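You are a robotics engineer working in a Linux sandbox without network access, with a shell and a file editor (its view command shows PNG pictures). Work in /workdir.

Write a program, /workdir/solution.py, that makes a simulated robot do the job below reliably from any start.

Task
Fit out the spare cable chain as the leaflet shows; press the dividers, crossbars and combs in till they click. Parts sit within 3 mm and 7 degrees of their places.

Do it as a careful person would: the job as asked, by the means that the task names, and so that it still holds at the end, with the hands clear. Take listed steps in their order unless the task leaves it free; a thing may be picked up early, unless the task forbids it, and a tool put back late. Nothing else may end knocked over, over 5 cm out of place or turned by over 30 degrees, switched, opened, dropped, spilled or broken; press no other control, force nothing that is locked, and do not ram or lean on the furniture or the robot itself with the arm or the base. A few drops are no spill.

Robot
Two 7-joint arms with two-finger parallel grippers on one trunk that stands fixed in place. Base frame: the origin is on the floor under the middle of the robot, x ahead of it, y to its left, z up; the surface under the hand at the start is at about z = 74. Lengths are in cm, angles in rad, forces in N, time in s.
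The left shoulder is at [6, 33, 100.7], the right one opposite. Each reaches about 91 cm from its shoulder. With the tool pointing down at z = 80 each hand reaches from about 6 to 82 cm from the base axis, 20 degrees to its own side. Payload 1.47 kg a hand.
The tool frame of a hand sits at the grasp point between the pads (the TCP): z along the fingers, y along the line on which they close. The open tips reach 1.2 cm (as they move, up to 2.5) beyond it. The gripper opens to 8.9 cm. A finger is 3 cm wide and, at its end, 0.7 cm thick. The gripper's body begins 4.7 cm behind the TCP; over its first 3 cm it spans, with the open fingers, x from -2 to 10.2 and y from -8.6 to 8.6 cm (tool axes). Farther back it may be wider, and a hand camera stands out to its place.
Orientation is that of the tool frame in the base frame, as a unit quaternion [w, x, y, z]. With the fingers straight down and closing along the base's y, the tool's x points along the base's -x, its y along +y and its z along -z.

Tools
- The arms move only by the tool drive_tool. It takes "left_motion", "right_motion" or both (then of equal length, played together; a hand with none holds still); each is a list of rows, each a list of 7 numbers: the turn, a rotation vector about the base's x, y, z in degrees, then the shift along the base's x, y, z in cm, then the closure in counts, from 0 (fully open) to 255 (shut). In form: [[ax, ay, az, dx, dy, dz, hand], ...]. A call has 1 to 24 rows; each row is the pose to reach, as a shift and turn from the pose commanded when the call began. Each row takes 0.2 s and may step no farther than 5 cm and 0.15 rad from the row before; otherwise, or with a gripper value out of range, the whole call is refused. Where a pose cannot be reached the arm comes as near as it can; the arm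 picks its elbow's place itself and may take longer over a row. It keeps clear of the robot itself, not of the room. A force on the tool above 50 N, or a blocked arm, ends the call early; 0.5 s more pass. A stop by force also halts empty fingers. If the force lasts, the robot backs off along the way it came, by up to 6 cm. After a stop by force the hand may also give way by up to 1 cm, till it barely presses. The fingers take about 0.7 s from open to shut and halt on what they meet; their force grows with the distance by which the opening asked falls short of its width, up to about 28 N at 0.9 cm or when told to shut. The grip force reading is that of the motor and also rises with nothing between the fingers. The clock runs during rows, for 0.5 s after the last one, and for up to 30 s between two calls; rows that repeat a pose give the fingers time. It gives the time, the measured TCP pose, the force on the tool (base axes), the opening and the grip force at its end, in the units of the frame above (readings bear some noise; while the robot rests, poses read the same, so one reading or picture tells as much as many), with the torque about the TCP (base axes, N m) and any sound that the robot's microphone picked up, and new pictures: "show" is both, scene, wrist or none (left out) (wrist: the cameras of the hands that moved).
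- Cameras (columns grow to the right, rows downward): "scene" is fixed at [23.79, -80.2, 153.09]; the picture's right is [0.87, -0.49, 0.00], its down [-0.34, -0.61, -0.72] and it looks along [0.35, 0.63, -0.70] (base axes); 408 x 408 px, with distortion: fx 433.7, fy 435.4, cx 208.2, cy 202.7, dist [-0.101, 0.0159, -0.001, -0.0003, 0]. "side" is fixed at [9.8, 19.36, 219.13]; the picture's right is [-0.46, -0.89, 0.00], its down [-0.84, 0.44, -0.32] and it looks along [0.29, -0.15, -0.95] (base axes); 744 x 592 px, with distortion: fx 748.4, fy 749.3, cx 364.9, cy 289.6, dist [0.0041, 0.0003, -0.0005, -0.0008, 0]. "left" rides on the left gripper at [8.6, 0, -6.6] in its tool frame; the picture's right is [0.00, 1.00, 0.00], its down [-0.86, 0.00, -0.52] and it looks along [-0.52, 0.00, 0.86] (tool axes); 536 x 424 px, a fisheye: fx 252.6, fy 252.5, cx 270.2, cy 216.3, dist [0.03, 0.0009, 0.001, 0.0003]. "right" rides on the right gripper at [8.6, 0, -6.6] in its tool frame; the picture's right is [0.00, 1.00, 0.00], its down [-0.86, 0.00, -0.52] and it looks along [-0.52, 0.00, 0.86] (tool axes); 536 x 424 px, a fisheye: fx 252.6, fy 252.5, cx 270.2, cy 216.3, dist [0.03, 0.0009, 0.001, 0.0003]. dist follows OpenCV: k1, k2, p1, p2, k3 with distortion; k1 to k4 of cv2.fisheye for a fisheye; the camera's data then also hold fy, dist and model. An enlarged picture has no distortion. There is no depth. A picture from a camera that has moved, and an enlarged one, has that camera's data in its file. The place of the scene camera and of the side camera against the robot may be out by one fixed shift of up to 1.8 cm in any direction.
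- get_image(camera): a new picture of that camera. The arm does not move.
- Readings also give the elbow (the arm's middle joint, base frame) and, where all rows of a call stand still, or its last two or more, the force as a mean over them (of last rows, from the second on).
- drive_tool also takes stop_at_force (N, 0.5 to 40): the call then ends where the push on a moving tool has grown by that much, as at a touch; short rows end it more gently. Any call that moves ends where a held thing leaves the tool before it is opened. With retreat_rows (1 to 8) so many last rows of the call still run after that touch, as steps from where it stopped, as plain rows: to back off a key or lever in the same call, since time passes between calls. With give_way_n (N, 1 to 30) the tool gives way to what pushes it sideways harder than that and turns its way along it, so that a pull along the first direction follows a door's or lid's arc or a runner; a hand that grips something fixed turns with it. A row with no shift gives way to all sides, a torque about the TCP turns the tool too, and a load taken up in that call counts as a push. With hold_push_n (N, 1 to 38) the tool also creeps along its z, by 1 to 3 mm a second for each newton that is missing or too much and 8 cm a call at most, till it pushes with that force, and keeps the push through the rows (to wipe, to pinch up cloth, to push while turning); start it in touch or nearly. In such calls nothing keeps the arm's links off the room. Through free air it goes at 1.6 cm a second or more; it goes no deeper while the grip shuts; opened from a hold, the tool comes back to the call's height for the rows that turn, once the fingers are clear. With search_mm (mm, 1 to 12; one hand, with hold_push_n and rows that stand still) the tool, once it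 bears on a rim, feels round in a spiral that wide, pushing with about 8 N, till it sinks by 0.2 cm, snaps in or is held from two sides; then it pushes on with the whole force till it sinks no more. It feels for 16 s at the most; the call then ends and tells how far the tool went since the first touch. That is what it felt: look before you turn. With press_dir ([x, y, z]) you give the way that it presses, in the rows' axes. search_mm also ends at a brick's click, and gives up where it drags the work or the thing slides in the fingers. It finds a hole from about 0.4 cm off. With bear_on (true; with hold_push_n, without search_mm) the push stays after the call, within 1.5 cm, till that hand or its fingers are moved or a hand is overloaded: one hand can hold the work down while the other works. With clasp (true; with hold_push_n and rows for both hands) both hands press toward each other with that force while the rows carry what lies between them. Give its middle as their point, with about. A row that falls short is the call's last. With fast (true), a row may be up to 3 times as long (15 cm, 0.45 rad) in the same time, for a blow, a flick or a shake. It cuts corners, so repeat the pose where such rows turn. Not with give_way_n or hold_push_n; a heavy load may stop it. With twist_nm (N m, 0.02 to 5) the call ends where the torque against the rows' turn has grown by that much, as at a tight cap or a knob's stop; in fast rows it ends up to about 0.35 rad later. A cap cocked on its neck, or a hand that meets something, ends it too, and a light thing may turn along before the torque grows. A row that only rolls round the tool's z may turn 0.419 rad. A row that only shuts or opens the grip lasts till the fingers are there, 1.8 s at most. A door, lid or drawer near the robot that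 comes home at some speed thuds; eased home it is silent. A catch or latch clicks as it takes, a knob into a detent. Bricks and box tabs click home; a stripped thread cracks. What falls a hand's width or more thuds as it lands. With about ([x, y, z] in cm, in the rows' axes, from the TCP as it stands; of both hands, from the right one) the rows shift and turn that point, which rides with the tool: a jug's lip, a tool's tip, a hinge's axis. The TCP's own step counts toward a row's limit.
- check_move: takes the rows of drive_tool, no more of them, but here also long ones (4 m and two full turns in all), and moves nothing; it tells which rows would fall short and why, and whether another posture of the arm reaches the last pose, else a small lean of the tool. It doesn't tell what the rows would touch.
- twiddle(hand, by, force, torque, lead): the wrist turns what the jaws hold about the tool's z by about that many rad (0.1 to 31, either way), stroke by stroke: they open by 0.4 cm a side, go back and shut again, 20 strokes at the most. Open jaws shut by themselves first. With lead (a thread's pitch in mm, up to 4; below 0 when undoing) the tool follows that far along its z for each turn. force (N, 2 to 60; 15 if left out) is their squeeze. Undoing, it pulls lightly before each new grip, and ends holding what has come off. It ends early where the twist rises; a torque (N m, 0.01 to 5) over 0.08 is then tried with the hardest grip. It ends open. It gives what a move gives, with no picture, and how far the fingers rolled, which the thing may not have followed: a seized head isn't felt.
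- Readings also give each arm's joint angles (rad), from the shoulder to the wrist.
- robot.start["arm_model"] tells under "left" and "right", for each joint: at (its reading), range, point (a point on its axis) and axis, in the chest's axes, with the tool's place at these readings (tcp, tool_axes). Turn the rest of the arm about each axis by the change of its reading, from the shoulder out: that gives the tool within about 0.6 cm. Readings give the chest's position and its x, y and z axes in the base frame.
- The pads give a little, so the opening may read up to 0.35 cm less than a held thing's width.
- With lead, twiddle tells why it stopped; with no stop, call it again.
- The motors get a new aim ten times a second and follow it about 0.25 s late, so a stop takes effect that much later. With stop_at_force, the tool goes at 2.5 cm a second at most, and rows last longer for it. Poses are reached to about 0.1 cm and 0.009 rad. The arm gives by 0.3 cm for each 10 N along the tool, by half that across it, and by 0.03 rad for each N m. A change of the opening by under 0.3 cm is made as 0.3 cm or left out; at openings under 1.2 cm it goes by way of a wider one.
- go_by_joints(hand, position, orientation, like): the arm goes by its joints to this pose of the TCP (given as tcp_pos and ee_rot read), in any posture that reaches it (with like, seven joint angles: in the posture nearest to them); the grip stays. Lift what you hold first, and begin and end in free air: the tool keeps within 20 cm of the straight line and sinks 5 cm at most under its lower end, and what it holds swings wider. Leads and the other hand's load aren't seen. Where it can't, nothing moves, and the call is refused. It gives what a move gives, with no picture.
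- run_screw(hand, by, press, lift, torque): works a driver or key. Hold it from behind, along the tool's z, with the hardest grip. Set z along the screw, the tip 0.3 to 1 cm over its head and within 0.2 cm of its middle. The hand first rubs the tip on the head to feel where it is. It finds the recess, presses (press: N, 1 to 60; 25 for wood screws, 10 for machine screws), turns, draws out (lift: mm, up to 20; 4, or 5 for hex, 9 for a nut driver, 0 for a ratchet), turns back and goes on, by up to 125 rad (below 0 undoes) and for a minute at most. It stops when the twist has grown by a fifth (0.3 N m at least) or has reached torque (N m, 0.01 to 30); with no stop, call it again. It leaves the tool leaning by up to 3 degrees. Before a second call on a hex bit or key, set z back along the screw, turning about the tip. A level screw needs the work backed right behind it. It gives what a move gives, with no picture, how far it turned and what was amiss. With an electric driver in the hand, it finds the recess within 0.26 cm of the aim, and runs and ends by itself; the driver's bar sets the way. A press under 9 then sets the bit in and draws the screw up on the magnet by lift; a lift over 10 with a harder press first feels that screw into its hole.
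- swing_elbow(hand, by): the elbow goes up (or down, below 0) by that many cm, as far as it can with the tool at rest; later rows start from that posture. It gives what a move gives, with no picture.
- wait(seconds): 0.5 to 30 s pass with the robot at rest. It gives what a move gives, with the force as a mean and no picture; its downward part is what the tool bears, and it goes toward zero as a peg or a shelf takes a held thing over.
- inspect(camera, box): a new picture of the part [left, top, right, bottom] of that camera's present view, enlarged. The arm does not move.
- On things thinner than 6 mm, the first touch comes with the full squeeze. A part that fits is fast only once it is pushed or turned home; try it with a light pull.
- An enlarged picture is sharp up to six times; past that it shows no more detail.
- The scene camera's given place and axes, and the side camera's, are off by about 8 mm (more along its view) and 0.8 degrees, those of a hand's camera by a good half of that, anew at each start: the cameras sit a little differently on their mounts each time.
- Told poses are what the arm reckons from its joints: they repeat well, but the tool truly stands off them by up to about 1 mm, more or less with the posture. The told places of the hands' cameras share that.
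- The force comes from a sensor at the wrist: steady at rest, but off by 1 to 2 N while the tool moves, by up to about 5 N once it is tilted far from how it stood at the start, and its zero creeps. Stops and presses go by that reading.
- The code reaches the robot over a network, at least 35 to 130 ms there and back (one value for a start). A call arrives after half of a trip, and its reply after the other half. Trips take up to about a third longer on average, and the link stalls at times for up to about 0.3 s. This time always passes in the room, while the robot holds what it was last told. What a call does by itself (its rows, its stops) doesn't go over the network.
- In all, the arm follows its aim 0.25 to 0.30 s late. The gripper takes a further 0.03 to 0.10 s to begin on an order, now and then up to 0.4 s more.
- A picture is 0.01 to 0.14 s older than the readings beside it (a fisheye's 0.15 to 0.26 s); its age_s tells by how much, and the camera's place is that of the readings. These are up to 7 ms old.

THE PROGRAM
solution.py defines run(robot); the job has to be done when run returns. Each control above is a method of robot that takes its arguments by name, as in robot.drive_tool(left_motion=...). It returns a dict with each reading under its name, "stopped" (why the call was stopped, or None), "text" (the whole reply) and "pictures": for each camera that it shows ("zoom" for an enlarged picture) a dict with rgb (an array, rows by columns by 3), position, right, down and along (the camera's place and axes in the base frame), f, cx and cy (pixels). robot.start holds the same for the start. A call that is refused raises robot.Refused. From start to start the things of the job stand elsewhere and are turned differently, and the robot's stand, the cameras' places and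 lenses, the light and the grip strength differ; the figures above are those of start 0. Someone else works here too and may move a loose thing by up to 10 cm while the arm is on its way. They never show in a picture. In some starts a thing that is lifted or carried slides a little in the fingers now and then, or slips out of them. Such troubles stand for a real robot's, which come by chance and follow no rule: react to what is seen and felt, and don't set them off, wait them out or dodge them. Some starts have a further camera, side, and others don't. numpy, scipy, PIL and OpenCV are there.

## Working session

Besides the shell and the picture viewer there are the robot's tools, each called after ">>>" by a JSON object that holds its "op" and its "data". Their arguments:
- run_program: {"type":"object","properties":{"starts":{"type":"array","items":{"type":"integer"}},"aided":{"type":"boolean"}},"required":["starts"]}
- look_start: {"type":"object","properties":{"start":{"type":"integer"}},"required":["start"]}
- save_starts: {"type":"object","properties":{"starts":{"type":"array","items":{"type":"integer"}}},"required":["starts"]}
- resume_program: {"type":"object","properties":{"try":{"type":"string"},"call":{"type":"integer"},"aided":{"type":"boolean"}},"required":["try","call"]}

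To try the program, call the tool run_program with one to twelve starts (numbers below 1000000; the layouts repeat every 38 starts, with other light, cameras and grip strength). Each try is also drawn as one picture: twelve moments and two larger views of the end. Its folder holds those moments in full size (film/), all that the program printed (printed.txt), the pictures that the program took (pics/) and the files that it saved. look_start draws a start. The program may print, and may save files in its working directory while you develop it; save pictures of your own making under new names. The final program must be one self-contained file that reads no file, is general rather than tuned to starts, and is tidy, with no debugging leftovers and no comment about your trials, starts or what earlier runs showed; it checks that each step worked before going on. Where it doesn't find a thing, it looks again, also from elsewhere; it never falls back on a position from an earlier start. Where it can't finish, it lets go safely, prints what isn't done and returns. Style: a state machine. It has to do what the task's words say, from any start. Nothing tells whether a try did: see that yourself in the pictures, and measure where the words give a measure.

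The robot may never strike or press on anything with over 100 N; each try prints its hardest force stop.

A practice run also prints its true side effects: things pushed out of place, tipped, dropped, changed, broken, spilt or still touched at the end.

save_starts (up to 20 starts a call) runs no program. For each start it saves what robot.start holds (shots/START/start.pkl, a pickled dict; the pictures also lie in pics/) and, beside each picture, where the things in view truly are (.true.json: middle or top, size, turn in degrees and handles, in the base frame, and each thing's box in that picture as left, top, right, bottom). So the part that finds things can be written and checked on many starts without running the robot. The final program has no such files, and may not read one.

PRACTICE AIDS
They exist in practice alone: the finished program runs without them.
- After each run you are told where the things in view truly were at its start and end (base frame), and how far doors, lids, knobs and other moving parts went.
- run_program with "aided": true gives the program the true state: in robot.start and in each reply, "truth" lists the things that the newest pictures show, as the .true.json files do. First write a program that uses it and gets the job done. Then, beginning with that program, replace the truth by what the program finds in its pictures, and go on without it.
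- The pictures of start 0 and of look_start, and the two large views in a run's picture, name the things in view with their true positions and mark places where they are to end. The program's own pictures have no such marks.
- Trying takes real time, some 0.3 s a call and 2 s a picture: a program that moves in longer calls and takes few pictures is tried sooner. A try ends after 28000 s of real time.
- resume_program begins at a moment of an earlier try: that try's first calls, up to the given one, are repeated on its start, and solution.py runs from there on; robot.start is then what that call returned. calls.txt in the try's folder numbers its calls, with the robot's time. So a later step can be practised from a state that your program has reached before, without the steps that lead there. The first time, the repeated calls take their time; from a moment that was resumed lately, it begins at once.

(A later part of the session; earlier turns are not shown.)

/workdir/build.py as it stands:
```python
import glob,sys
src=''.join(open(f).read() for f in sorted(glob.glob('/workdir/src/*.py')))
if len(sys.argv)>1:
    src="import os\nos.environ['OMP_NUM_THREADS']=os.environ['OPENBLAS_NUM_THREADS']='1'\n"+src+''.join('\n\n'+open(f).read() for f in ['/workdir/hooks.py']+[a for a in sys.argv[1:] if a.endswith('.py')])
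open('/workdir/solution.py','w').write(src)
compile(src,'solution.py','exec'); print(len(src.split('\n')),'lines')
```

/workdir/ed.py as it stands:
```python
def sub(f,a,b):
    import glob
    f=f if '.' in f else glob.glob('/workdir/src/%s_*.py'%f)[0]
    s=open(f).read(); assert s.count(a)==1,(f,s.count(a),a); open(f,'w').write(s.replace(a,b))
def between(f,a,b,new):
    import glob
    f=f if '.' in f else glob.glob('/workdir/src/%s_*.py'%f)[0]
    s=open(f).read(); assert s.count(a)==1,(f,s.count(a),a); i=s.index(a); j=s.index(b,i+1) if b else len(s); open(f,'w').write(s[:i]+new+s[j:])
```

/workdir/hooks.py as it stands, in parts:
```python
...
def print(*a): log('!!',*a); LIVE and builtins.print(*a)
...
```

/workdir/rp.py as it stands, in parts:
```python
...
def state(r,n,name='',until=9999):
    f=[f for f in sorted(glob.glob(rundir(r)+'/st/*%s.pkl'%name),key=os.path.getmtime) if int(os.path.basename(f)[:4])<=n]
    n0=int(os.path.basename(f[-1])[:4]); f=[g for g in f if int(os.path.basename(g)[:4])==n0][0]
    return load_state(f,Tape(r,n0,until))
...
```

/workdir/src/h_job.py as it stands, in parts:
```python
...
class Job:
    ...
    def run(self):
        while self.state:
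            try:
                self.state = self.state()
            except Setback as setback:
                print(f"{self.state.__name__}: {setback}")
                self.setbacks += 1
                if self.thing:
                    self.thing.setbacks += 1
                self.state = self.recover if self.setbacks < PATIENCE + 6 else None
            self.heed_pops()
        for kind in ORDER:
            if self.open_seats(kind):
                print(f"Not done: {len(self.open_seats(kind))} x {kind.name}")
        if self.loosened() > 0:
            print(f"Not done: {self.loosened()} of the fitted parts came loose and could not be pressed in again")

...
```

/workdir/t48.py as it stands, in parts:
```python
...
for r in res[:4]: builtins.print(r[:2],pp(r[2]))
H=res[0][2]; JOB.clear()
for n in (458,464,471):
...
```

```bash
cd /workdir && sed -i 's/^H=res\[0\]\[2\];/H=shift(-.6,0,2.33)@turn(Y,150);/' t48.py; python t48.py | sed -n 5,16p; cat src/a_base.py src/b_shape.py
```

```text
    see 0.47 n15 d[-0.  0.  0.] r[0.  0.4 0. ] hold [-0.6   0.    2.33]  (0.5s)
    see 0.47 n15 d[-0.  0.  0.] r[0.  0.4 0. ] hold [-0.6   0.    2.33]  (0.4s)
    see 0.47 n15 d[-0.  0.  0.] r[0.  0.4 0. ] hold [-0.6   0.    2.33]  (0.4s)
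    see 0.47 n15 d[-0.  0.  0.] r[0.  0.4 0. ] hold [-0.6   0.    2.33]  (0.4s)
    see 0.43 n15 d[ 0.    0.01 -0.  ] r[0.  0.2 0. ] hold [-0.6   0.01  2.33]  (0.5s)
    see 0.43 n15 d[ 0.    0.01 -0.  ] r[0.  0.2 0. ] hold [-0.6   0.01  2.33]  (0.5s)
    see 0.47 n15 d[-0.01  0.01  0.  ] r[0.  0.6 0. ] hold [-0.61  0.01  2.33]  (0.5s)
    see 0.43 n15 d[ 0.    0.01 -0.  ] r[0.  0.2 0. ] hold [-0.6   0.01  2.33]  (0.5s)
    see 0.51 n26 d[0.06 0.02 0.06] r[0.  0.1 0. ] hold [-0.54  0.02  2.39]  (0.5s)
    see 0.47 n15 d[-0.    0.02  0.  ] r[0.  0.6 0. ] hold [-0.6   0.02  2.33]  (0.5s)
    see 0.47 n15 d[-0.    0.02  0.  ] r[0.  0.6 0. ] hold [-0.6   0.02  2.33]  (0.5s)
    see 0.47 n15 d[-0.    0.02  0.  ] r[0.  0.6 0. ] hold [-0.6   0.02  2.33]  (0.5s)
"""Fit out the spare cable chain: four dividers, two shelves, five crossbars, two combs.

The hand cameras are calibrated on their own fingers and survey the table. Parts are located by
fitting their edges to the pictures, grasps are planned against a height map, and a part that
does not lie as it has to go in is passed from one hand to the other. A state machine (Job)
leads each part through look, pick, pass, set, press and check.
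"""
import itertools
from collections import namedtuple
from functools import cached_property, lru_cache

import cv2
import numpy as np
from scipy import ndimage
from scipy.spatial import ConvexHull
from scipy.spatial.transform import Rotation

# ---------------------------------------------------------------------------
# Poses are 4 x 4 matrices (or stacks of them) in the base frame; lengths are in cm.
# ---------------------------------------------------------------------------
HANDS = ("left", "right")
X, Y, Z = np.eye(3)
RANDOM = np.random.default_rng(0)


def unit(v):
    v = np.asarray(v, float)
    return v / np.maximum(np.linalg.norm(v, axis=-1, keepdims=True), 1e-12)


def pose(rot=np.eye(3), pos=np.zeros(3)):
    rot, pos = np.asarray(rot), np.asarray(pos)
    T = np.zeros(np.broadcast_shapes(rot.shape[:-2], pos.shape[:-1]) + (4, 4))
    T[..., :3, :3], T[..., :3, 3], T[..., 3, 3] = rot, pos, 1
    return T


def shift(*pos):
    return pose(pos=np.hstack(pos))


def twist(v):
    """The pose of a rotation vector v[:3] (rad) and a shift v[3:]."""
    v = np.array(v, float)
    return pose(Rotation.from_rotvec(v[..., :3]).as_matrix(), v[..., 3:])


def untwist(T):
    return np.concatenate([Rotation.from_matrix(T[..., :3, :3]).as_rotvec(), T[..., :3, 3]], -1)


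def turn(axis, degrees):
    return pose(Rotation.from_rotvec(np.radians(degrees)[..., None] * unit(axis)).as_matrix())


def inverse(T):
    R = np.swapaxes(T[..., :3, :3], -1, -2)
    return pose(R, -(R @ T[..., :3, 3:])[..., 0])


def apply(T, points):
    moved = np.asarray(points, float) @ np.swapaxes(T[..., :3, :3], -1, -2)
    return moved + (T[:3, 3] if T.ndim == 2 else T[:, None, :3, 3])


def frame(z, y, pos=np.zeros(3)):
    """The pose whose z axis is z and whose y axis is as near y as can be."""
    z = unit(z)
    x = unit(np.cross(y, z))
    return pose(np.stack(np.broadcast_arrays(x, np.cross(z, x), z), -1), pos)


def gap(A, B):
    """Distance (cm) and angle (degrees) between two poses."""
    v = untwist(inverse(A) @ B)
    return np.linalg.norm(v[..., 3:], axis=-1), np.degrees(np.linalg.norm(v[..., :3], axis=-1))


def blend(A, B, share):
    """The pose (or poses) that share of the way from A to B."""
    share = np.asarray(share, float)[..., None]
    v = Rotation.from_matrix(B[:3, :3] @ A[:3, :3].T).as_rotvec()
    return pose(Rotation.from_rotvec(v * share).as_matrix() @ A[:3, :3], A[:3, 3] + share * (B - A)[:3, 3])


def angle(a, b):
    return np.degrees(np.arccos(np.clip((unit(a) * unit(b)).sum(-1), -1, 1)))


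def scatter(T, spread, count):
    """T itself and random poses round it; spread holds six deviations in T's own frame."""
    steps = RANDOM.normal(size=(count, 6)) * spread
    steps[0] = 0
    return T @ twist(steps)


DOWN = turn(Y, 180)
HALF_TURN = turn(Z, 180)


# ---------------------------------------------------------------------------
# Shapes: unions of convex solids
# ---------------------------------------------------------------------------
def box(xs, ys, zs):
    """Corners of a box; a single number stands for a width about zero."""
    spans = [s if np.ndim(s) else (-s / 2, s / 2) for s in (xs, ys, zs)]
    return np.array(list(itertools.product(*spans)), float)


def prism(outline, axis, span):
    return np.array([np.insert(p, axis, s) for p in np.array(outline, float) for s in span])


def faces_of(corners):
    planes = ConvexHull(corners).equations
    return planes[np.unique(np.round(planes, 5) + 0.0, axis=0, return_index=True)[1]]


def sphere_points(count):
    k = np.arange(count) + 0.5
    z, turned = 1 - 2 * k / count, np.pi * (1 + 5 ** 0.5) * k
    return np.c_[np.sqrt(1 - z * z) * np.cos(turned), np.sqrt(1 - z * z) * np.sin(turned), z]


SIGHTS = sphere_points(200)


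class Shape:
    """A rigid body. spacing: the distance of the sample points on its edges; rounding: their radius;
    alike: the turns that leave it as it was."""

    def __init__(self, solids, spacing=0.15, rounding=0.0, faces=None, alike=(np.eye(4), HALF_TURN)):
        self.solids, self.spacing, self.rounding, self.alike = solids, spacing, rounding, np.array(alike)
        self.faces = faces or [faces_of(s) for s in solids]
        self.planes = np.vstack(self.faces)
        self.first = np.cumsum([0] + [len(f) for f in self.faces[:-1]])
        self.corners = np.vstack(solids)
        self.radius = np.linalg.norm(self.corners, axis=1).max()

    @staticmethod
    def joined(members, spacing=0.15):
        """One shape of several (shape, pose) pairs."""
        return Shape([apply(T, s) for shape, T in members for s in shape.solids], spacing,
                     faces=[f @ inverse(T) for shape, T in members for f in shape.faces])

    @cached_property
    def middle(self):
        """The centre of mass, roughly."""
        return np.average([s.mean(0) for s in self.solids], 0, [ConvexHull(s).volume for s in self.solids])

    def distance(self, points):
        """A lower bound of the signed distance to the body."""
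        d = self.planes[:, :3] @ np.asarray(points).T + self.planes[:, 3:]
        return np.maximum.reduceat(d, self.first).min(0)

    def hides(self, eye, points, slack=0.03):
        """Which points the body hides from the eye (all in the body's frame)."""
        line = points - eye
        length = np.linalg.norm(line, axis=1)
        start = (self.planes[:, :3] @ eye + self.planes[:, 3] + 0.005)[:, None].astype(np.float32)
        rate = (self.planes[:, :3] @ (line / length[:, None]).T).astype(np.float32)
        rate[np.abs(rate) < 1e-9] = 1e-9
        cross = -start / rate
        enter = np.maximum.reduceat(np.where(rate < 0, cross, 0), self.first)
        leave = np.minimum.reduceat(np.where(rate > 0, cross, np.inf), self.first)
        return ((enter < leave) & (enter < length - slack)).any(0)

    @cached_property
    def edges(self):
        """Rows of point, tangent and the two faces' normals along the body's outer edges."""
        rows = []
        for corners, faces in zip(self.solids, self.faces):
            on = np.abs(corners @ faces[:, :3].T + faces[:, 3]) < 1e-5
            for i, j in np.argwhere(np.triu(on.T.astype(int) @ on, 1) >= 2):
                ends = corners[on[:, i] & on[:, j]]
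                line = ends[-1] - ends[0]
                count = max(1, round(np.linalg.norm(line) / self.spacing))
                rows += [(ends[0] + line * (k + 0.5) / count, unit(line), faces[i, :3], faces[j, :3])
                         for k in range(count)]
        rows = np.array(rows)
        outer = [self.distance(rows[:, 0] + 0.004 * (u * rows[:, 2] + v * rows[:, 3])) > -1e-4
                 for u, v in ((1, 1), (1, -0.5), (-0.5, 1))]
        return rows[np.all(outer, axis=0)]

    @lru_cache(maxsize=64)
    def skin(self, spacing):
        """Points on the body's surface, no farther apart than about spacing."""
        points = [self.corners]
        for corners, faces in zip(self.solids, self.faces):
            for face in faces:
                rim = corners[np.abs(corners @ face[:3] + face[3]) < 1e-5]
                local = frame(face[:3], rim[1] - rim[0], rim[0])
                flat = apply(inverse(local), rim)
                axes = [np.linspace(a, b, int(np.ceil((b - a) / spacing - 1e-6)) + 1)
                        for a, b in zip(flat.min(0)[:2], flat.max(0)[:2])]
                grid = apply(local, np.stack(np.meshgrid(*axes, [0.0]), -1).reshape(-1, 3))
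                points.append(grid[(grid @ faces[:, :3].T + faces[:, 3]).max(1) < 1e-4])
        points = np.vstack(points)
        points = points[np.unique(np.round(points * 2 / spacing), axis=0, return_index=True)[1]]
        return points[self.distance(points) > -1e-3]

    def seen_edges(self, eye, choose=None):
        """Points, tangents and outward directions of the edges that the eye sees, and which of
        them are outlines. choose picks among the points before the hidden ones are sorted out."""
        point, tangent, side_a, side_b = self.edges.transpose(1, 0, 2)
        sight = unit(eye - point)
        a, b = (sight * side_a).sum(1) > 0, (sight * side_b).sum(1) > 0
        sharp = (side_a * side_b).sum(1) < 0.85
        seen = np.flatnonzero(((a != b) | (a & sharp)) & (np.abs((sight * tangent).sum(1)) < 0.96))
        if choose:
            seen = seen[choose(point[seen])]
        seen = seen[~self.hides(eye, point[seen])]
        outline = (a != b)[seen]
        middle = unit(side_a[seen] + side_b[seen])
        across = unit(np.cross(tangent[seen], sight[seen]))
        across *= np.sign((across * middle).sum(1, keepdims=True) + 1e-9)
        inset = self.rounding * sharp[seen, None] * (np.where(outline[:, None], across, middle) - 2 ** 0.5 * middle)
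        return point[seen] + inset, tangent[seen], across, outline

    @cached_property
    def aspects(self):
        """For each of the SIGHTS a few seen edge points with their tangents, and points on the seen faces."""
        skin = self.skin(self.radius / 12)
        edges, faces = [], []
        for sight in SIGHTS:
            points, tangents, _, outline = self.seen_edges((28 + self.radius) * sight, lambda p: evenly(len(p), 240))
            weight = np.cumsum(np.where(outline, 1, 0.4) * np.linalg.norm(np.cross(tangents, sight), axis=1))
            chosen = np.searchsorted(weight, (np.arange(56) + 0.5) / 56 * weight[-1])
            edges.append(np.stack([points[chosen], tangents[chosen]], 1))
            faces.append(skin[np.random.default_rng(len(faces)).choice(len(skin), 24)] * 0.92)
        return np.array(edges, np.float32), np.array(faces, np.float32)


def evenly(count, limit):
    return np.linspace(0, count - 1, min(count, limit)).astype(int)


def paint(canvas, corners, slopes):
    """Raise the canvas, inside the hull of the corners (pixels), to the least of the affine slopes."""
    low = np.maximum(np.floor(corners.min(0)).astype(int), 0)
    high = np.minimum(np.ceil(corners.max(0)).astype(int) + 1, canvas.shape[::-1])
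    if (high <= low).any() or not len(slopes):
        return
    mask = np.zeros((high - low)[::-1], np.uint8)
    cv2.fillConvexPoly(mask, cv2.convexHull(np.round((corners - low) * 16).astype(np.int32)), 1, shift=4)
    u, v = (np.arange(a, b, dtype=np.float32) for a, b in zip(low, high))
    a, b, c = slopes.astype(np.float32).T[:, :, None, None]
    part = canvas[low[1]:high[1], low[0]:high[0]]
    np.maximum(part, (a * u + (b * v[:, None] + c)).min(0), out=part, where=mask > 0)
```

```bash
cd /workdir && cat src/e_world.py
```

```text
# ---------------------------------------------------------------------------
# What stands and lies on the table
# ---------------------------------------------------------------------------
TABLE = 74.0
AREA = np.array([[15.0, -66.0], [102.0, 68.0]])     # corners of a field that holds the table's top
PLANAR = [0.002, 0.002, 0.2, 1.5, 1.5, 0.05]        # play of a thing that stands on it
PATCH_CELL = 0.25
LEVELS = (1.2, 3.0, 5.8)                            # heights over the table at which parts are looked for


class Kind:
    """A sort of thing. rests: the ways in which it lies on a flat top."""

    def __init__(self, name, shape, colour, count, rests=()):
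        self.name, self.shape, self.colour, self.count, self.rests = name, shape, colour, count, rests


DIVIDERS = Kind("divider", DIVIDER, "grey", 4, [turn(X, 97), turn(Y, 90)])
SHELVES = Kind("shelf", SHELF, "yellow", 2, [np.eye(4)])
CROSSBARS = Kind("crossbar", CROSSBAR, "blue", 5, [np.eye(4), turn(Y, 180), turn(Y, 90)])
COMBS = Kind("comb", COMB, "orange", 2, [turn(Y, 90)])
PARTS = (SHELVES, COMBS, CROSSBARS, DIVIDERS)
FIXTURES = (Kind("leaflet", LEAFLET, None, 1), Kind("divider holder", DIVIDER_HOLDER, "wood", 1),
            Kind("comb holder", COMB_HOLDER, "wood", 1))


class Thing:
    def __init__(self, kind, T):
        self.kind, self.shape, self.T = kind, kind.shape, T
        self.seat = None        # once it is fitted
        self.shaken = False     # whether it may have come loose since
        self.clipped = False    # whether it has to be pulled out of its clips
        self.setbacks = 0
        self.lays = 0           # how often it has been laid aside
        self.misses = []        # the tool poses with which it could not be picked up
        self.jams = []          # the ways in which it could not be shoved

    @property
    def place(self):
        return self.T[:3, 3]


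class Relief:
    """A height map of some bodies on the table."""
    CELL = 0.15

    def __init__(self, bodies, floor=TABLE):
        self.heights = np.full(np.ceil((AREA[1] - AREA[0]) / self.CELL).astype(int)[::-1], floor, np.float32)
        self.grown = {0: self.heights}
        for shape, T in bodies:
            for corners, faces in zip(shape.solids, shape.faces):
                tops = faces @ inverse(T)
                tops = tops[tops[:, 2] > 0.1]
                tops = -tops / tops[:, 2:3]
                corners = apply(T, corners)
                slopes = np.c_[tops[:, :2] * self.CELL, tops[:, :2] @ AREA[0] + tops[:, 3]]
                paint(self.heights, (corners[:, :2] - AREA[0]) / self.CELL,
                      np.vstack([slopes, [0, 0, corners[:, 2].max()]]))

    def clearance(self, points, margin=0.0):
        """How high the points lie over whatever is within margin of them sideways (below 0: pared by that much)."""
        cells = round(margin / self.CELL)
        if cells not in self.grown:
            disc = cv2.getStructuringElement(cv2.MORPH_ELLIPSE, (2 * abs(cells) + 1,) * 2)
            self.grown[cells] = (cv2.dilate if cells > 0 else cv2.erode)(self.heights, disc)
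        rows, columns = self.heights.shape
        u, v = (np.clip((points[..., k] - (AREA[0, k] - self.CELL / 2)) / self.CELL, 0, n - 1).astype(np.int32)
                for k, n in ((0, columns), (1, rows)))
        return points[..., 2] - self.grown[cells].take(v * columns + u)

    def settled(self, shape, poses):
        """The poses, raised or lowered till the shape rests on the relief."""
        poses = poses.copy()
        poses[:, 2, 3] -= self.clearance(apply(poses, shape.skin(shape.radius / 3))).min(1)
        return poses

    def rested(self, shape, T):
        """The pose, tipped and lowered till the shape bears on three points round its centre of mass."""
        points, middle = apply(T, shape.skin(shape.radius / 14)), apply(T, shape.middle)
        sunk = -self.clearance(points, -0.15)
        planes = ConvexHull(np.c_[(points - middle)[:, :2], sunk][sunk < 0.6], qhull_options="QJ").equations
        planes = planes[planes[:, 2] > 0.1]
        x, y, _, lift = -(planes / planes[:, 2:3])[np.argmax(planes[:, 3] / planes[:, 2])]
        return shift(middle + lift * Z) @ twist([y, -x, 0, 0, 0, 0]) @ shift(-middle) @ T


def patches(views, colour, height, least):
    """The patches of a colour in the plane at that height, as arrays of points, the largest first."""
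    xs, ys = (np.arange(a, b, PATCH_CELL) for a, b in AREA.T)
    grid = np.stack(np.broadcast_arrays(xs[:, None], ys, height), -1)
    tinted, seen = np.zeros((2, *grid.shape[:2]))
    for view in views:
        reach = view.on_plane(box((0, view.size[0]), (0, view.size[1]), 0)[:, :2], height)[:, :2]
        low, high = np.maximum(([reach.min(0), reach.max(0)] - AREA[0]) / PATCH_CELL, 0).astype(int)
        part = np.s_[low[0]:high[0], low[1]:high[1]]
        if grid[part].size:
            shown = view.shows(grid[part])
            tinted[part] += shown * sample(view.tint(colour), view.project(grid[part]))
            seen[part] += shown
    mask = cv2.morphologyEx((tinted > 0.4 * seen + 0.01).astype(np.uint8), cv2.MORPH_OPEN, np.ones((2, 2), np.uint8))
    count, labels = cv2.connectedComponents(cv2.dilate(mask, np.ones((3, 3), np.uint8)))
    labels *= mask
    sizes = np.bincount(labels.ravel(), minlength=count) * PATCH_CELL ** 2
    return [grid[labels == k] for k in 1 + np.argsort(-sizes[1:]) if sizes[k] >= least]


def rectangle(points, sides):
    """The pose of the rectangle (sides along its x and y) that covers most of the points, and their area."""
    best = (0, None)
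    size = np.round(np.array(sides) / PATCH_CELL).astype(int)
    for T in turn(Z, np.arange(-90, 90, 2.0)):
        flat = (points @ T[:3, :3])[:, :2]
        low = flat.min(0)
        bins = [np.arange(a, b + 2 * PATCH_CELL, PATCH_CELL) for a, b in zip(low, flat.max(0))]
        counts = np.histogram2d(*flat.T, bins)[0].astype(np.float32)
        covered = cv2.boxFilter(counts, -1, size[::-1].tolist(), normalize=False, borderType=cv2.BORDER_CONSTANT)
        if covered.max() > best[0]:
            middle = np.argwhere(covered >= 0.998 * covered.max()).mean(0)
            best = covered.max(), T @ shift(low + (middle + 0.25) * PATCH_CELL, 0)
    return best[1], best[0] * PATCH_CELL ** 2


class World:
    def __init__(self):
        self.chain = self.anchor = None     # the chain's pose: as the latest close view shows it, and on average
        self.doubt = 0.3                    # how far that average may be out across the chain
        self.things = []
        self.vanished = []                  # the parts that a close look did not find again

    def of(self, kind):
        return [thing for thing in self.things if thing.kind is kind]

    def loose(self):
        return [thing for thing in self.things if thing.kind in PARTS and thing.seat is None]

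    def missing(self):
        return self.chain is None or any(len(self.of(kind)) < kind.count for kind in PARTS + FIXTURES)

    def strays(self):
        """The loose parts that lie in or on the chain."""
        return [thing for thing in self.loose() if
                (np.abs(apply(inverse(self.chain) @ thing.T, thing.shape.skin(1.0))[:, :2]) < [5.2, 20.5]).all(1).any()]

    def burdens(self, thing):
        """The loose parts that lie on top of this one."""
        own = Relief([(thing.shape, thing.T)], TABLE - 9)
        return [other for other in self.loose() if other is not thing and other.place[2] > thing.place[2]
                and (own.clearance(apply(other.T, other.shape.skin(0.4))) < 8).mean() > 0.04]

    def cover(self, thing):
        """The fitted crossbar that is most in the way of a part in the chain, or None."""
        bars = [bar for bar in self.of(CROSSBARS) if bar.seat is not None and thing in self.strays()
                and abs(apply(inverse(bar.T), thing.place)[0]) < 0.8 * PITCH and bar.place[2] > thing.place[2]]
        return min(bars, key=lambda bar: np.linalg.norm(bar.place - thing.place), default=None)

    def crowding(self, thing):
        """How high, on average, the things round a part stand over the table."""
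        points = apply(thing.T, thing.shape.skin(1.0))
        return (points[:, 2] - self.relief(thing).clearance(points, 2.4)).mean() - TABLE

    def bodies(self, skip=None, near=None, within=0.0):
        found = [(thing.shape, thing.T) for thing in self.things if thing is not skip]
        if self.chain is not None:
            found += [(CHAIN_FLOOR, self.chain), (CHAIN_WALLS, self.chain)]
        return [(shape, T) for shape, T in found
                if near is None or np.linalg.norm(T[:3, 3] - near) < shape.radius + within]

    def relief(self, skip=None):
        return Relief(self.bodies(skip))

    def leeway(self, points):
        """For each row of points, how far they keep from the leaflet's stand, which a mere brush would upset."""
        least = np.full(len(points), np.inf)
        for stand in self.of(FIXTURES[0]):
            least = STAND.distance(apply(inverse(stand.T), points.reshape(-1, 3))).reshape(points.shape[:2]).min(1)
        return least

    def best_views(self, views, shape, T, scale, count, skip=None, slack=1.5):
        """Cuts of the views that show most of the shape at T."""
        points = apply(T, shape.skin(shape.radius / 3))
        blockers = self.bodies(skip, T[:3, 3], shape.radius + 12)
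        rated = []
        for view in sorted(views, key=lambda v: -v.holds(v.project(points)).mean())[:count + 3]:
            cut = view.cut(T[:3, 3], shape.radius + slack, scale, blockers)
            if cut:
                share = cut.shows(points, 0.5).mean()
                rated.append((share, share * view.scale(T[:3, 3]) ** 0.5 * unit(view.eye - T[:3, 3])[2], cut))
        return [cut for share, _, cut in sorted(rated, key=lambda r: -r[1]) if share > 0.2][:count]

    def update(self, views):
        """Check what is known against views of (part of) the table, and look for what is missing."""
        if self.chain is None and not self.find_chain(views):
            return
        self.things = [thing for thing in self.things if thing.seat is not None or self.confirm(thing, views)]
        for kind in FIXTURES:
            if not self.of(kind):
                self.find_fixture(kind, views)
        for least, level, kind in itertools.product((0.7, 0.5), LEVELS, PARTS):
            while len(self.of(kind)) < kind.count and self.find_parts(kind, views, level, least):
                pass

    def confirm(self, thing, views):
        """Whether the thing may still be where it was."""
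        shape = thing.shape
        cuts = self.best_views(views, shape, thing.T, 14, 2, thing)
        points = apply(thing.T, shape.skin(shape.radius / 3))
        if not cuts or cuts[0].shows(points, 0.5).mean() < 0.6:
            return True
        spread = [0.1] * 3 + [0.3] * 3 if thing.kind.rests else PLANAR
        fit = fit_edges(shape, thing.T, cuts, (0.4, 0.25, 0.15, 0.1), belief(thing.T, spread), 0.1)
        if fit.score > 0.5 and apart(shape, fit.T, thing.T) > 0.4:
            thing.T = fit.T
        return fit.score > 0.5

    def verify(self, thing, T, view, spread):
        """The fit of a thing in one close view, within about the spread (base axes) of T; None if
        the view shows too little of it."""
        cut = view.cut(T[:3, 3], thing.shape.radius + 1.5, 40, self.bodies(thing, T[:3, 3], 15))
        if not cut or cut.shows(apply(T, thing.shape.skin(thing.shape.radius / 5)), 0.5).mean() < 0.3:
            return None
        T = best_shift(thing.shape, T, [cut], spread, 0.06)
        fit = fit_edges(thing.shape, T, [cut], (0.15, 0.12, 0.08, 0.06, 0.05), belief(T, [0.03] * 3 + list(spread)))
        fit.score = 0.8 * fit.score + 0.2 * colour_merit(thing.shape, fit.T, cut, cut.tint(thing.kind.colour))
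        return fit

    def relocate(self, thing, views):
        """Refine a loose part's pose, and what stands near it, on close views; if it has been moved, look
        for it on the patches of its colour round about. Tells whether it is there."""
        shape, kind = thing.shape, thing.kind
        if (np.abs(apply(inverse(self.chain), thing.place)[:2]) < [11, 25]).all():
            self.refit_chain(views, thing.place, None)
        ground, best = Ground(self, thing), Fit(thing.T, 0.0, 0)

        def refine(guess):
            nonlocal best
            cuts = self.best_views(views, shape, guess, 30, 2, thing)
            if cuts and all(apart(shape, guess, other.T) > 1 for other in self.of(kind) if other is not thing):
                fit = ground.fit(kind, guess, cuts, [cut.tint(kind.colour) for cut in cuts])
                best = fit if fit.score > best.score else best

        def seek(patch):
            fresh = self.fit_patch(kind, patch, views, ground, thing)
            if fresh:
                refine(fresh.T)

        refine(thing.T)
        seek(apply(thing.T, shape.skin(0.5)))
        if best.score < 0.65 or apart(shape, best.T, thing.T) > 0.5:
            for level in LEVELS:
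                for patch in self.unexplained(kind, views, level, thing):
                    if np.linalg.norm(patch.mean(0) - thing.place) < 13 and best.score < 0.85:
                        seek(patch)
                if best.score >= 0.65:
                    break
            seek(apply(best.T, shape.skin(0.5)))
        if best.score > 0.5:
            thing.T = face_up(shape, best.T, self.best_views(views, shape, best.T, 30, 2, thing))
        return best.score > 0.5

    def refit_chain(self, views, place, skip):
        """Refine the chain's pose on what close views show of it round a place."""
        blockers = [body for body in self.bodies(skip, place, 20) if body[0] is not CHAIN_FLOOR]
        cuts = list(filter(None, (view.cut(place, 10, 30, blockers) for view in views)))

        def fit_within(x, y):
            start = best_shift(CHAIN_FLOOR, self.anchor, cuts, [x, y, 0.08], 0.07)
            return fit_edges(CHAIN_FLOOR, start, cuts, (0.12, 0.1, 0.08, 0.06, 0.05),
                             belief(self.anchor, [0.002, 0.002, 0.004, 0.6 * x, 0.8 * y, 0.05]), 0.03 * (len(cuts) > 1))

        fit = fit_within(self.doubt, 0.25)
        if fit.score < 0.55 and fit.count > 150:
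            wider = fit_within(0.75, 0.75)
            if wider.score > max(fit.score + 0.1, 0.48):
                fit, self.anchor = wider, pose(self.anchor[:3, :3], [*wider.T[:2, 3], TABLE])
        good = fit.score > 0.35 and fit.count > 60
        if good:
            self.chain, self.doubt = fit.T, max(0.85 * self.doubt, 0.07)
            self.anchor = shift(self.doubt * 2 * (fit.T - self.anchor)[:2, 3], 0) @ self.anchor
            for thing in self.things:
                if thing.seat is not None:
                    thing.T = self.chain @ thing.seat
        return good

    def find_chain(self, views):
        fits = []
        for patch in patches([view.reduced(0.4) for view in views], "black", TABLE + 2.5, 150):
            guess, area = rectangle(patch, (11.6, 40.7))
            if area > 0.6 * len(patch) * PATCH_CELL ** 2 and guess[0, 3] > AREA[0, 0] + 15:
                guess = shift(0, 0, TABLE) @ guess
                cuts = self.best_views(views, CHAIN_FLOOR, guess, 12, 6)
                for start in guess @ pose(pos=[[-1, 0, 0], [0, 0, 0], [1, 0, 0]]):
                    walled = [cut.reduced(1, [(CHAIN_WALLS, start)]) for cut in cuts]
                    fits.append(fit_edges(CHAIN_FLOOR, start, walled, (1.2, 0.8, 0.5, 0.3, 0.15, 0.1),
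                                          belief(start, PLANAR), 0.05))
        fit = max(fits, key=lambda f: f.score, default=None)
        if fit and fit.score > 0.35:
            self.chain = self.anchor = pose(fit.T[:3, :3], [*fit.T[:2, 3], TABLE])
        return self.chain is not None

    def find_fixture(self, kind, views):
        shape, guesses = kind.shape, []
        if kind.colour:
            sides = np.ptp(shape.corners, axis=0)[:2]
            small = [view.reduced(0.4, self.bodies()) for view in views]
            for patch in patches(small, kind.colour, TABLE + 1.3, 0.5 * sides.prod()):
                T, area = rectangle(patch, sides)
                if area > 0.55 * sides.prod():
                    guesses += list(shift(0, 0, TABLE) @ T @ shape.alike)
        else:
            spots = [[x, y, TABLE] for x in np.arange(80, 102, 1.5) for y in np.arange(-30, 35, 2.0)]
            grid = (pose(pos=spots)[:, None] @ turn(Z, np.arange(-21, 22, 3.0))).reshape(-1, 4, 4)
            cuts = self.best_views(views, shape, shift(np.mean(spots, 0)), 3, 6, slack=15)
            guesses = search(shape, grid, cuts, PLANAR, None, 60, 3, 4.0) if cuts else []
        fits = [fit_edges(shape, T, self.best_views(views, shape, T, 10, 4), (0.8, 0.5, 0.3, 0.15, 0.1),
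                          belief(T, PLANAR), 0.3) for T in guesses]
        fit = max(fits, key=lambda f: f.score, default=None)
        if fit and fit.score > (0.3 if kind.colour else 0.45):
            self.things.append(Thing(kind, fit.T))

    def unexplained(self, kind, views, level, skip=None):
        """The patches of a part's colour, at that level, that none of the known parts accounts for."""
        level += kind is SHELVES
        screens = [body for body in self.bodies() if body[0] in (LEAFLET, CHAIN_WALLS)]
        small = [view.reduced(0.5, screens) for view in views]
        taken = Relief([(thing.shape, thing.T) for thing in self.of(kind) if thing is not skip], TABLE - 1)
        smallest = 0.1 * kind.shape.radius ** 2
        rest = [patch[taken.clearance(patch, 0.9) > level + 0.5]
                for patch in patches(small, kind.colour, TABLE + level, smallest)[:kind.count + 8]]
        return [patch for patch in rest if len(patch) * PATCH_CELL ** 2 > smallest]

    def find_parts(self, kind, views, level, least):
        """Fit the part to the unexplained patches of its colour, and keep the fits that score at least
        that much, or more where one has vanished before. Tells whether there were any."""
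        ground, known = Ground(self), len(self.things)
        fits = [self.fit_patch(kind, patch, views, ground) for patch in self.unexplained(kind, views, level)]
        for fit in sorted(filter(None, fits), key=lambda f: -f.score):
            free = all(apart(kind.shape, fit.T, other.T) > 1.5 for other in self.of(kind))
            doubt = sum(0.1 for other in self.vanished if other.kind is kind and gap(other.T, fit.T)[0] < 3)
            if fit.score > min(least + doubt, 0.7) and free and len(self.of(kind)) < kind.count:
                self.things.append(Thing(kind, fit.T))
        return len(self.things) > known

    def fit_patch(self, kind, patch, views, ground, skip=None):
        """The likeliest pose of a part on a patch: lying flat if that fits well, else leaning."""
        shape, middle = kind.shape, patch.mean(0)
        doubt = 0.15 + 0.5 * max(0.0, shape.radius - np.linalg.norm(patch - middle, axis=1).max())
        cuts = self.best_views(views, shape, shift(middle), 14, 3, skip, np.ptp(patch, axis=0).max() / 4 + doubt)
        if not cuts:
            return None
        tints = [cut.tint(kind.colour) for cut in cuts]
        rounds = [(np.repeat(turn(Z, np.arange(0, 360, 6.0)) @ rest, 30, 0), ground.fixed, 60) for rest in kind.rests]
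        rounds.append((pose(Rotation.random(8000, RANDOM).as_matrix()), ground.whole, 200))
        best = None
        for turns, relief, keep in rounds:
            spots = middle + (patch[RANDOM.choice(len(patch), len(turns))] - middle) * RANDOM.random((len(turns), 1))
            guesses = relief.settled(shape, pose(pos=RANDOM.normal(spots, doubt)) @ turns)
            for guess in search(shape, guesses, cuts[:2], [0.3] * 3 + [0.5] * 3, tints[:2], keep, 3, 1.5):
                fit = ground.fit(kind, guess, cuts, tints)
                best = fit if best is None or fit.score > best.score else best
            if best.score > 0.8:
                break
        return best


class Ground:
    """What a loose part may rest on: the fixtures, or these and the other parts."""

    def __init__(self, world, skip=None):
        loose = [thing.shape for thing in world.things if thing.kind in PARTS]
        self.fixed = Relief([body for body in world.bodies() if body[0] not in loose])
        self.whole = world.relief(skip)

    def unrest(self, shape, T):
        """By how much (cm) the shape at T sinks into the fixtures, or lacks support round its centre of mass."""
        points = apply(T, shape.skin(shape.radius / 8))
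        ways = turn(Z, np.arange(0, 360, 30.0))[:, :3, 0]
        beyond = (points - apply(T, shape.middle)) @ ways.T > -0.1
        lacking = np.where(beyond, self.whole.clearance(points, 0.15)[:, None], 9).min(0).max()
        return max(lacking - 0.15, -np.percentile(self.fixed.clearance(points), 4) - 0.15, 0)

    def fit(self, kind, guess, cuts, tints):
        """Refine a loose part's pose, both free and laid flat, and rate how well it fits and rests."""
        shape = kind.shape
        reaches = np.geomspace(0.35, 1.8 / max(cut.scale(guess[:3, 3]) for cut in cuts), 5)
        points = apply(guess, shape.skin(shape.radius / 3))
        level_ground = np.ptp(points[:, 2] - self.whole.clearance(points, 0.3)) < 0.1
        priors = [(belief(guess, [0.15] * 3 + [0.3] * 3), 0.15 if level_ground else 0.03)]
        for rank, rest in enumerate(kind.rests):
            ups = (rest @ shape.alike)[:, 2, :3] @ guess[:3, :3].T
            up = ups[ups[:, 2].argmax()]
            if angle(up, Z) < 35:
                level = turn(np.cross(up, Z), angle(up, Z))[:3, :3]
                flat = self.fixed.settled(shape, pose(level @ guess[:3, :3], guess[:3, 3])[None])[0]
                priors.append((belief(flat, [0.005, 0.005, 0.2, 0.5, 0.5, 0.05]), 0.05 * (rank > 0)))

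        def rated(prior, odds):
            fit = fit_edges(shape, prior[0], cuts, reaches, prior, 0.05)
            colour = np.mean([colour_merit(shape, fit.T, cut, tint) for cut, tint in zip(cuts, tints)])
            fit.score = 0.7 * fit.score + 0.3 * colour - 0.25 * min(self.unrest(shape, fit.T), 1) - odds
            return fit

        fits = [rated(*prior) for prior in priors]
        if not level_ground and fits[0].score > 0.45 and self.unrest(shape, fits[0].T) < 0.3:
            T = fits[0].T
            for _ in range(2):
                resting = self.fixed.rested(shape, T)
                if apart(shape, resting, T) > 0.7:
                    break
                fits.append(rated(belief(resting, [0.01, 0.01, 0.2, 0.5, 0.5, 0.02]), 0))
                T = fits[-1].T
            fits[0].score -= 0.06 * any(apart(shape, fits[0].T, fit.T) < 0.5 for fit in fits[1:])
        best = max(fits, key=lambda f: f.score)
        heights = np.append(self.fixed.clearance(apply(best.T, shape.skin(shape.radius / 8)), -0.15), 0)
        best.T = shift(0, 0, max(-np.percentile(heights[heights > -0.5], 4) - 0.04, 0)) @ best.T
        return best
```

```bash
cd /workdir && python - <<'E'
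exec(open('ed.py').read())
sub('a',"from scipy.spatial import ConvexHull\n","from scipy.spatial import ConvexHull, QhullError\n")
sub('h',"            except Setback as setback:\n                print(f\"{self.state.__name__}: {setback}\")","            except (Setback, QhullError, ValueError) as setback:     # the last two: a fit that has no solution\n                print(f\"{self.state.__name__}: {setback}\")")
E
python -c "import scipy; print(scipy.__version__); from scipy.spatial import QhullError; import numpy as np; print(np.linalg.LinAlgError.__mro__)"; python build.py dev
```

```text
1.16.1
(<class 'numpy.linalg.LinAlgError'>, <class 'ValueError'>, <class 'Exception'>, <class 'BaseException'>, <class 'object'>)
2688 lines
```

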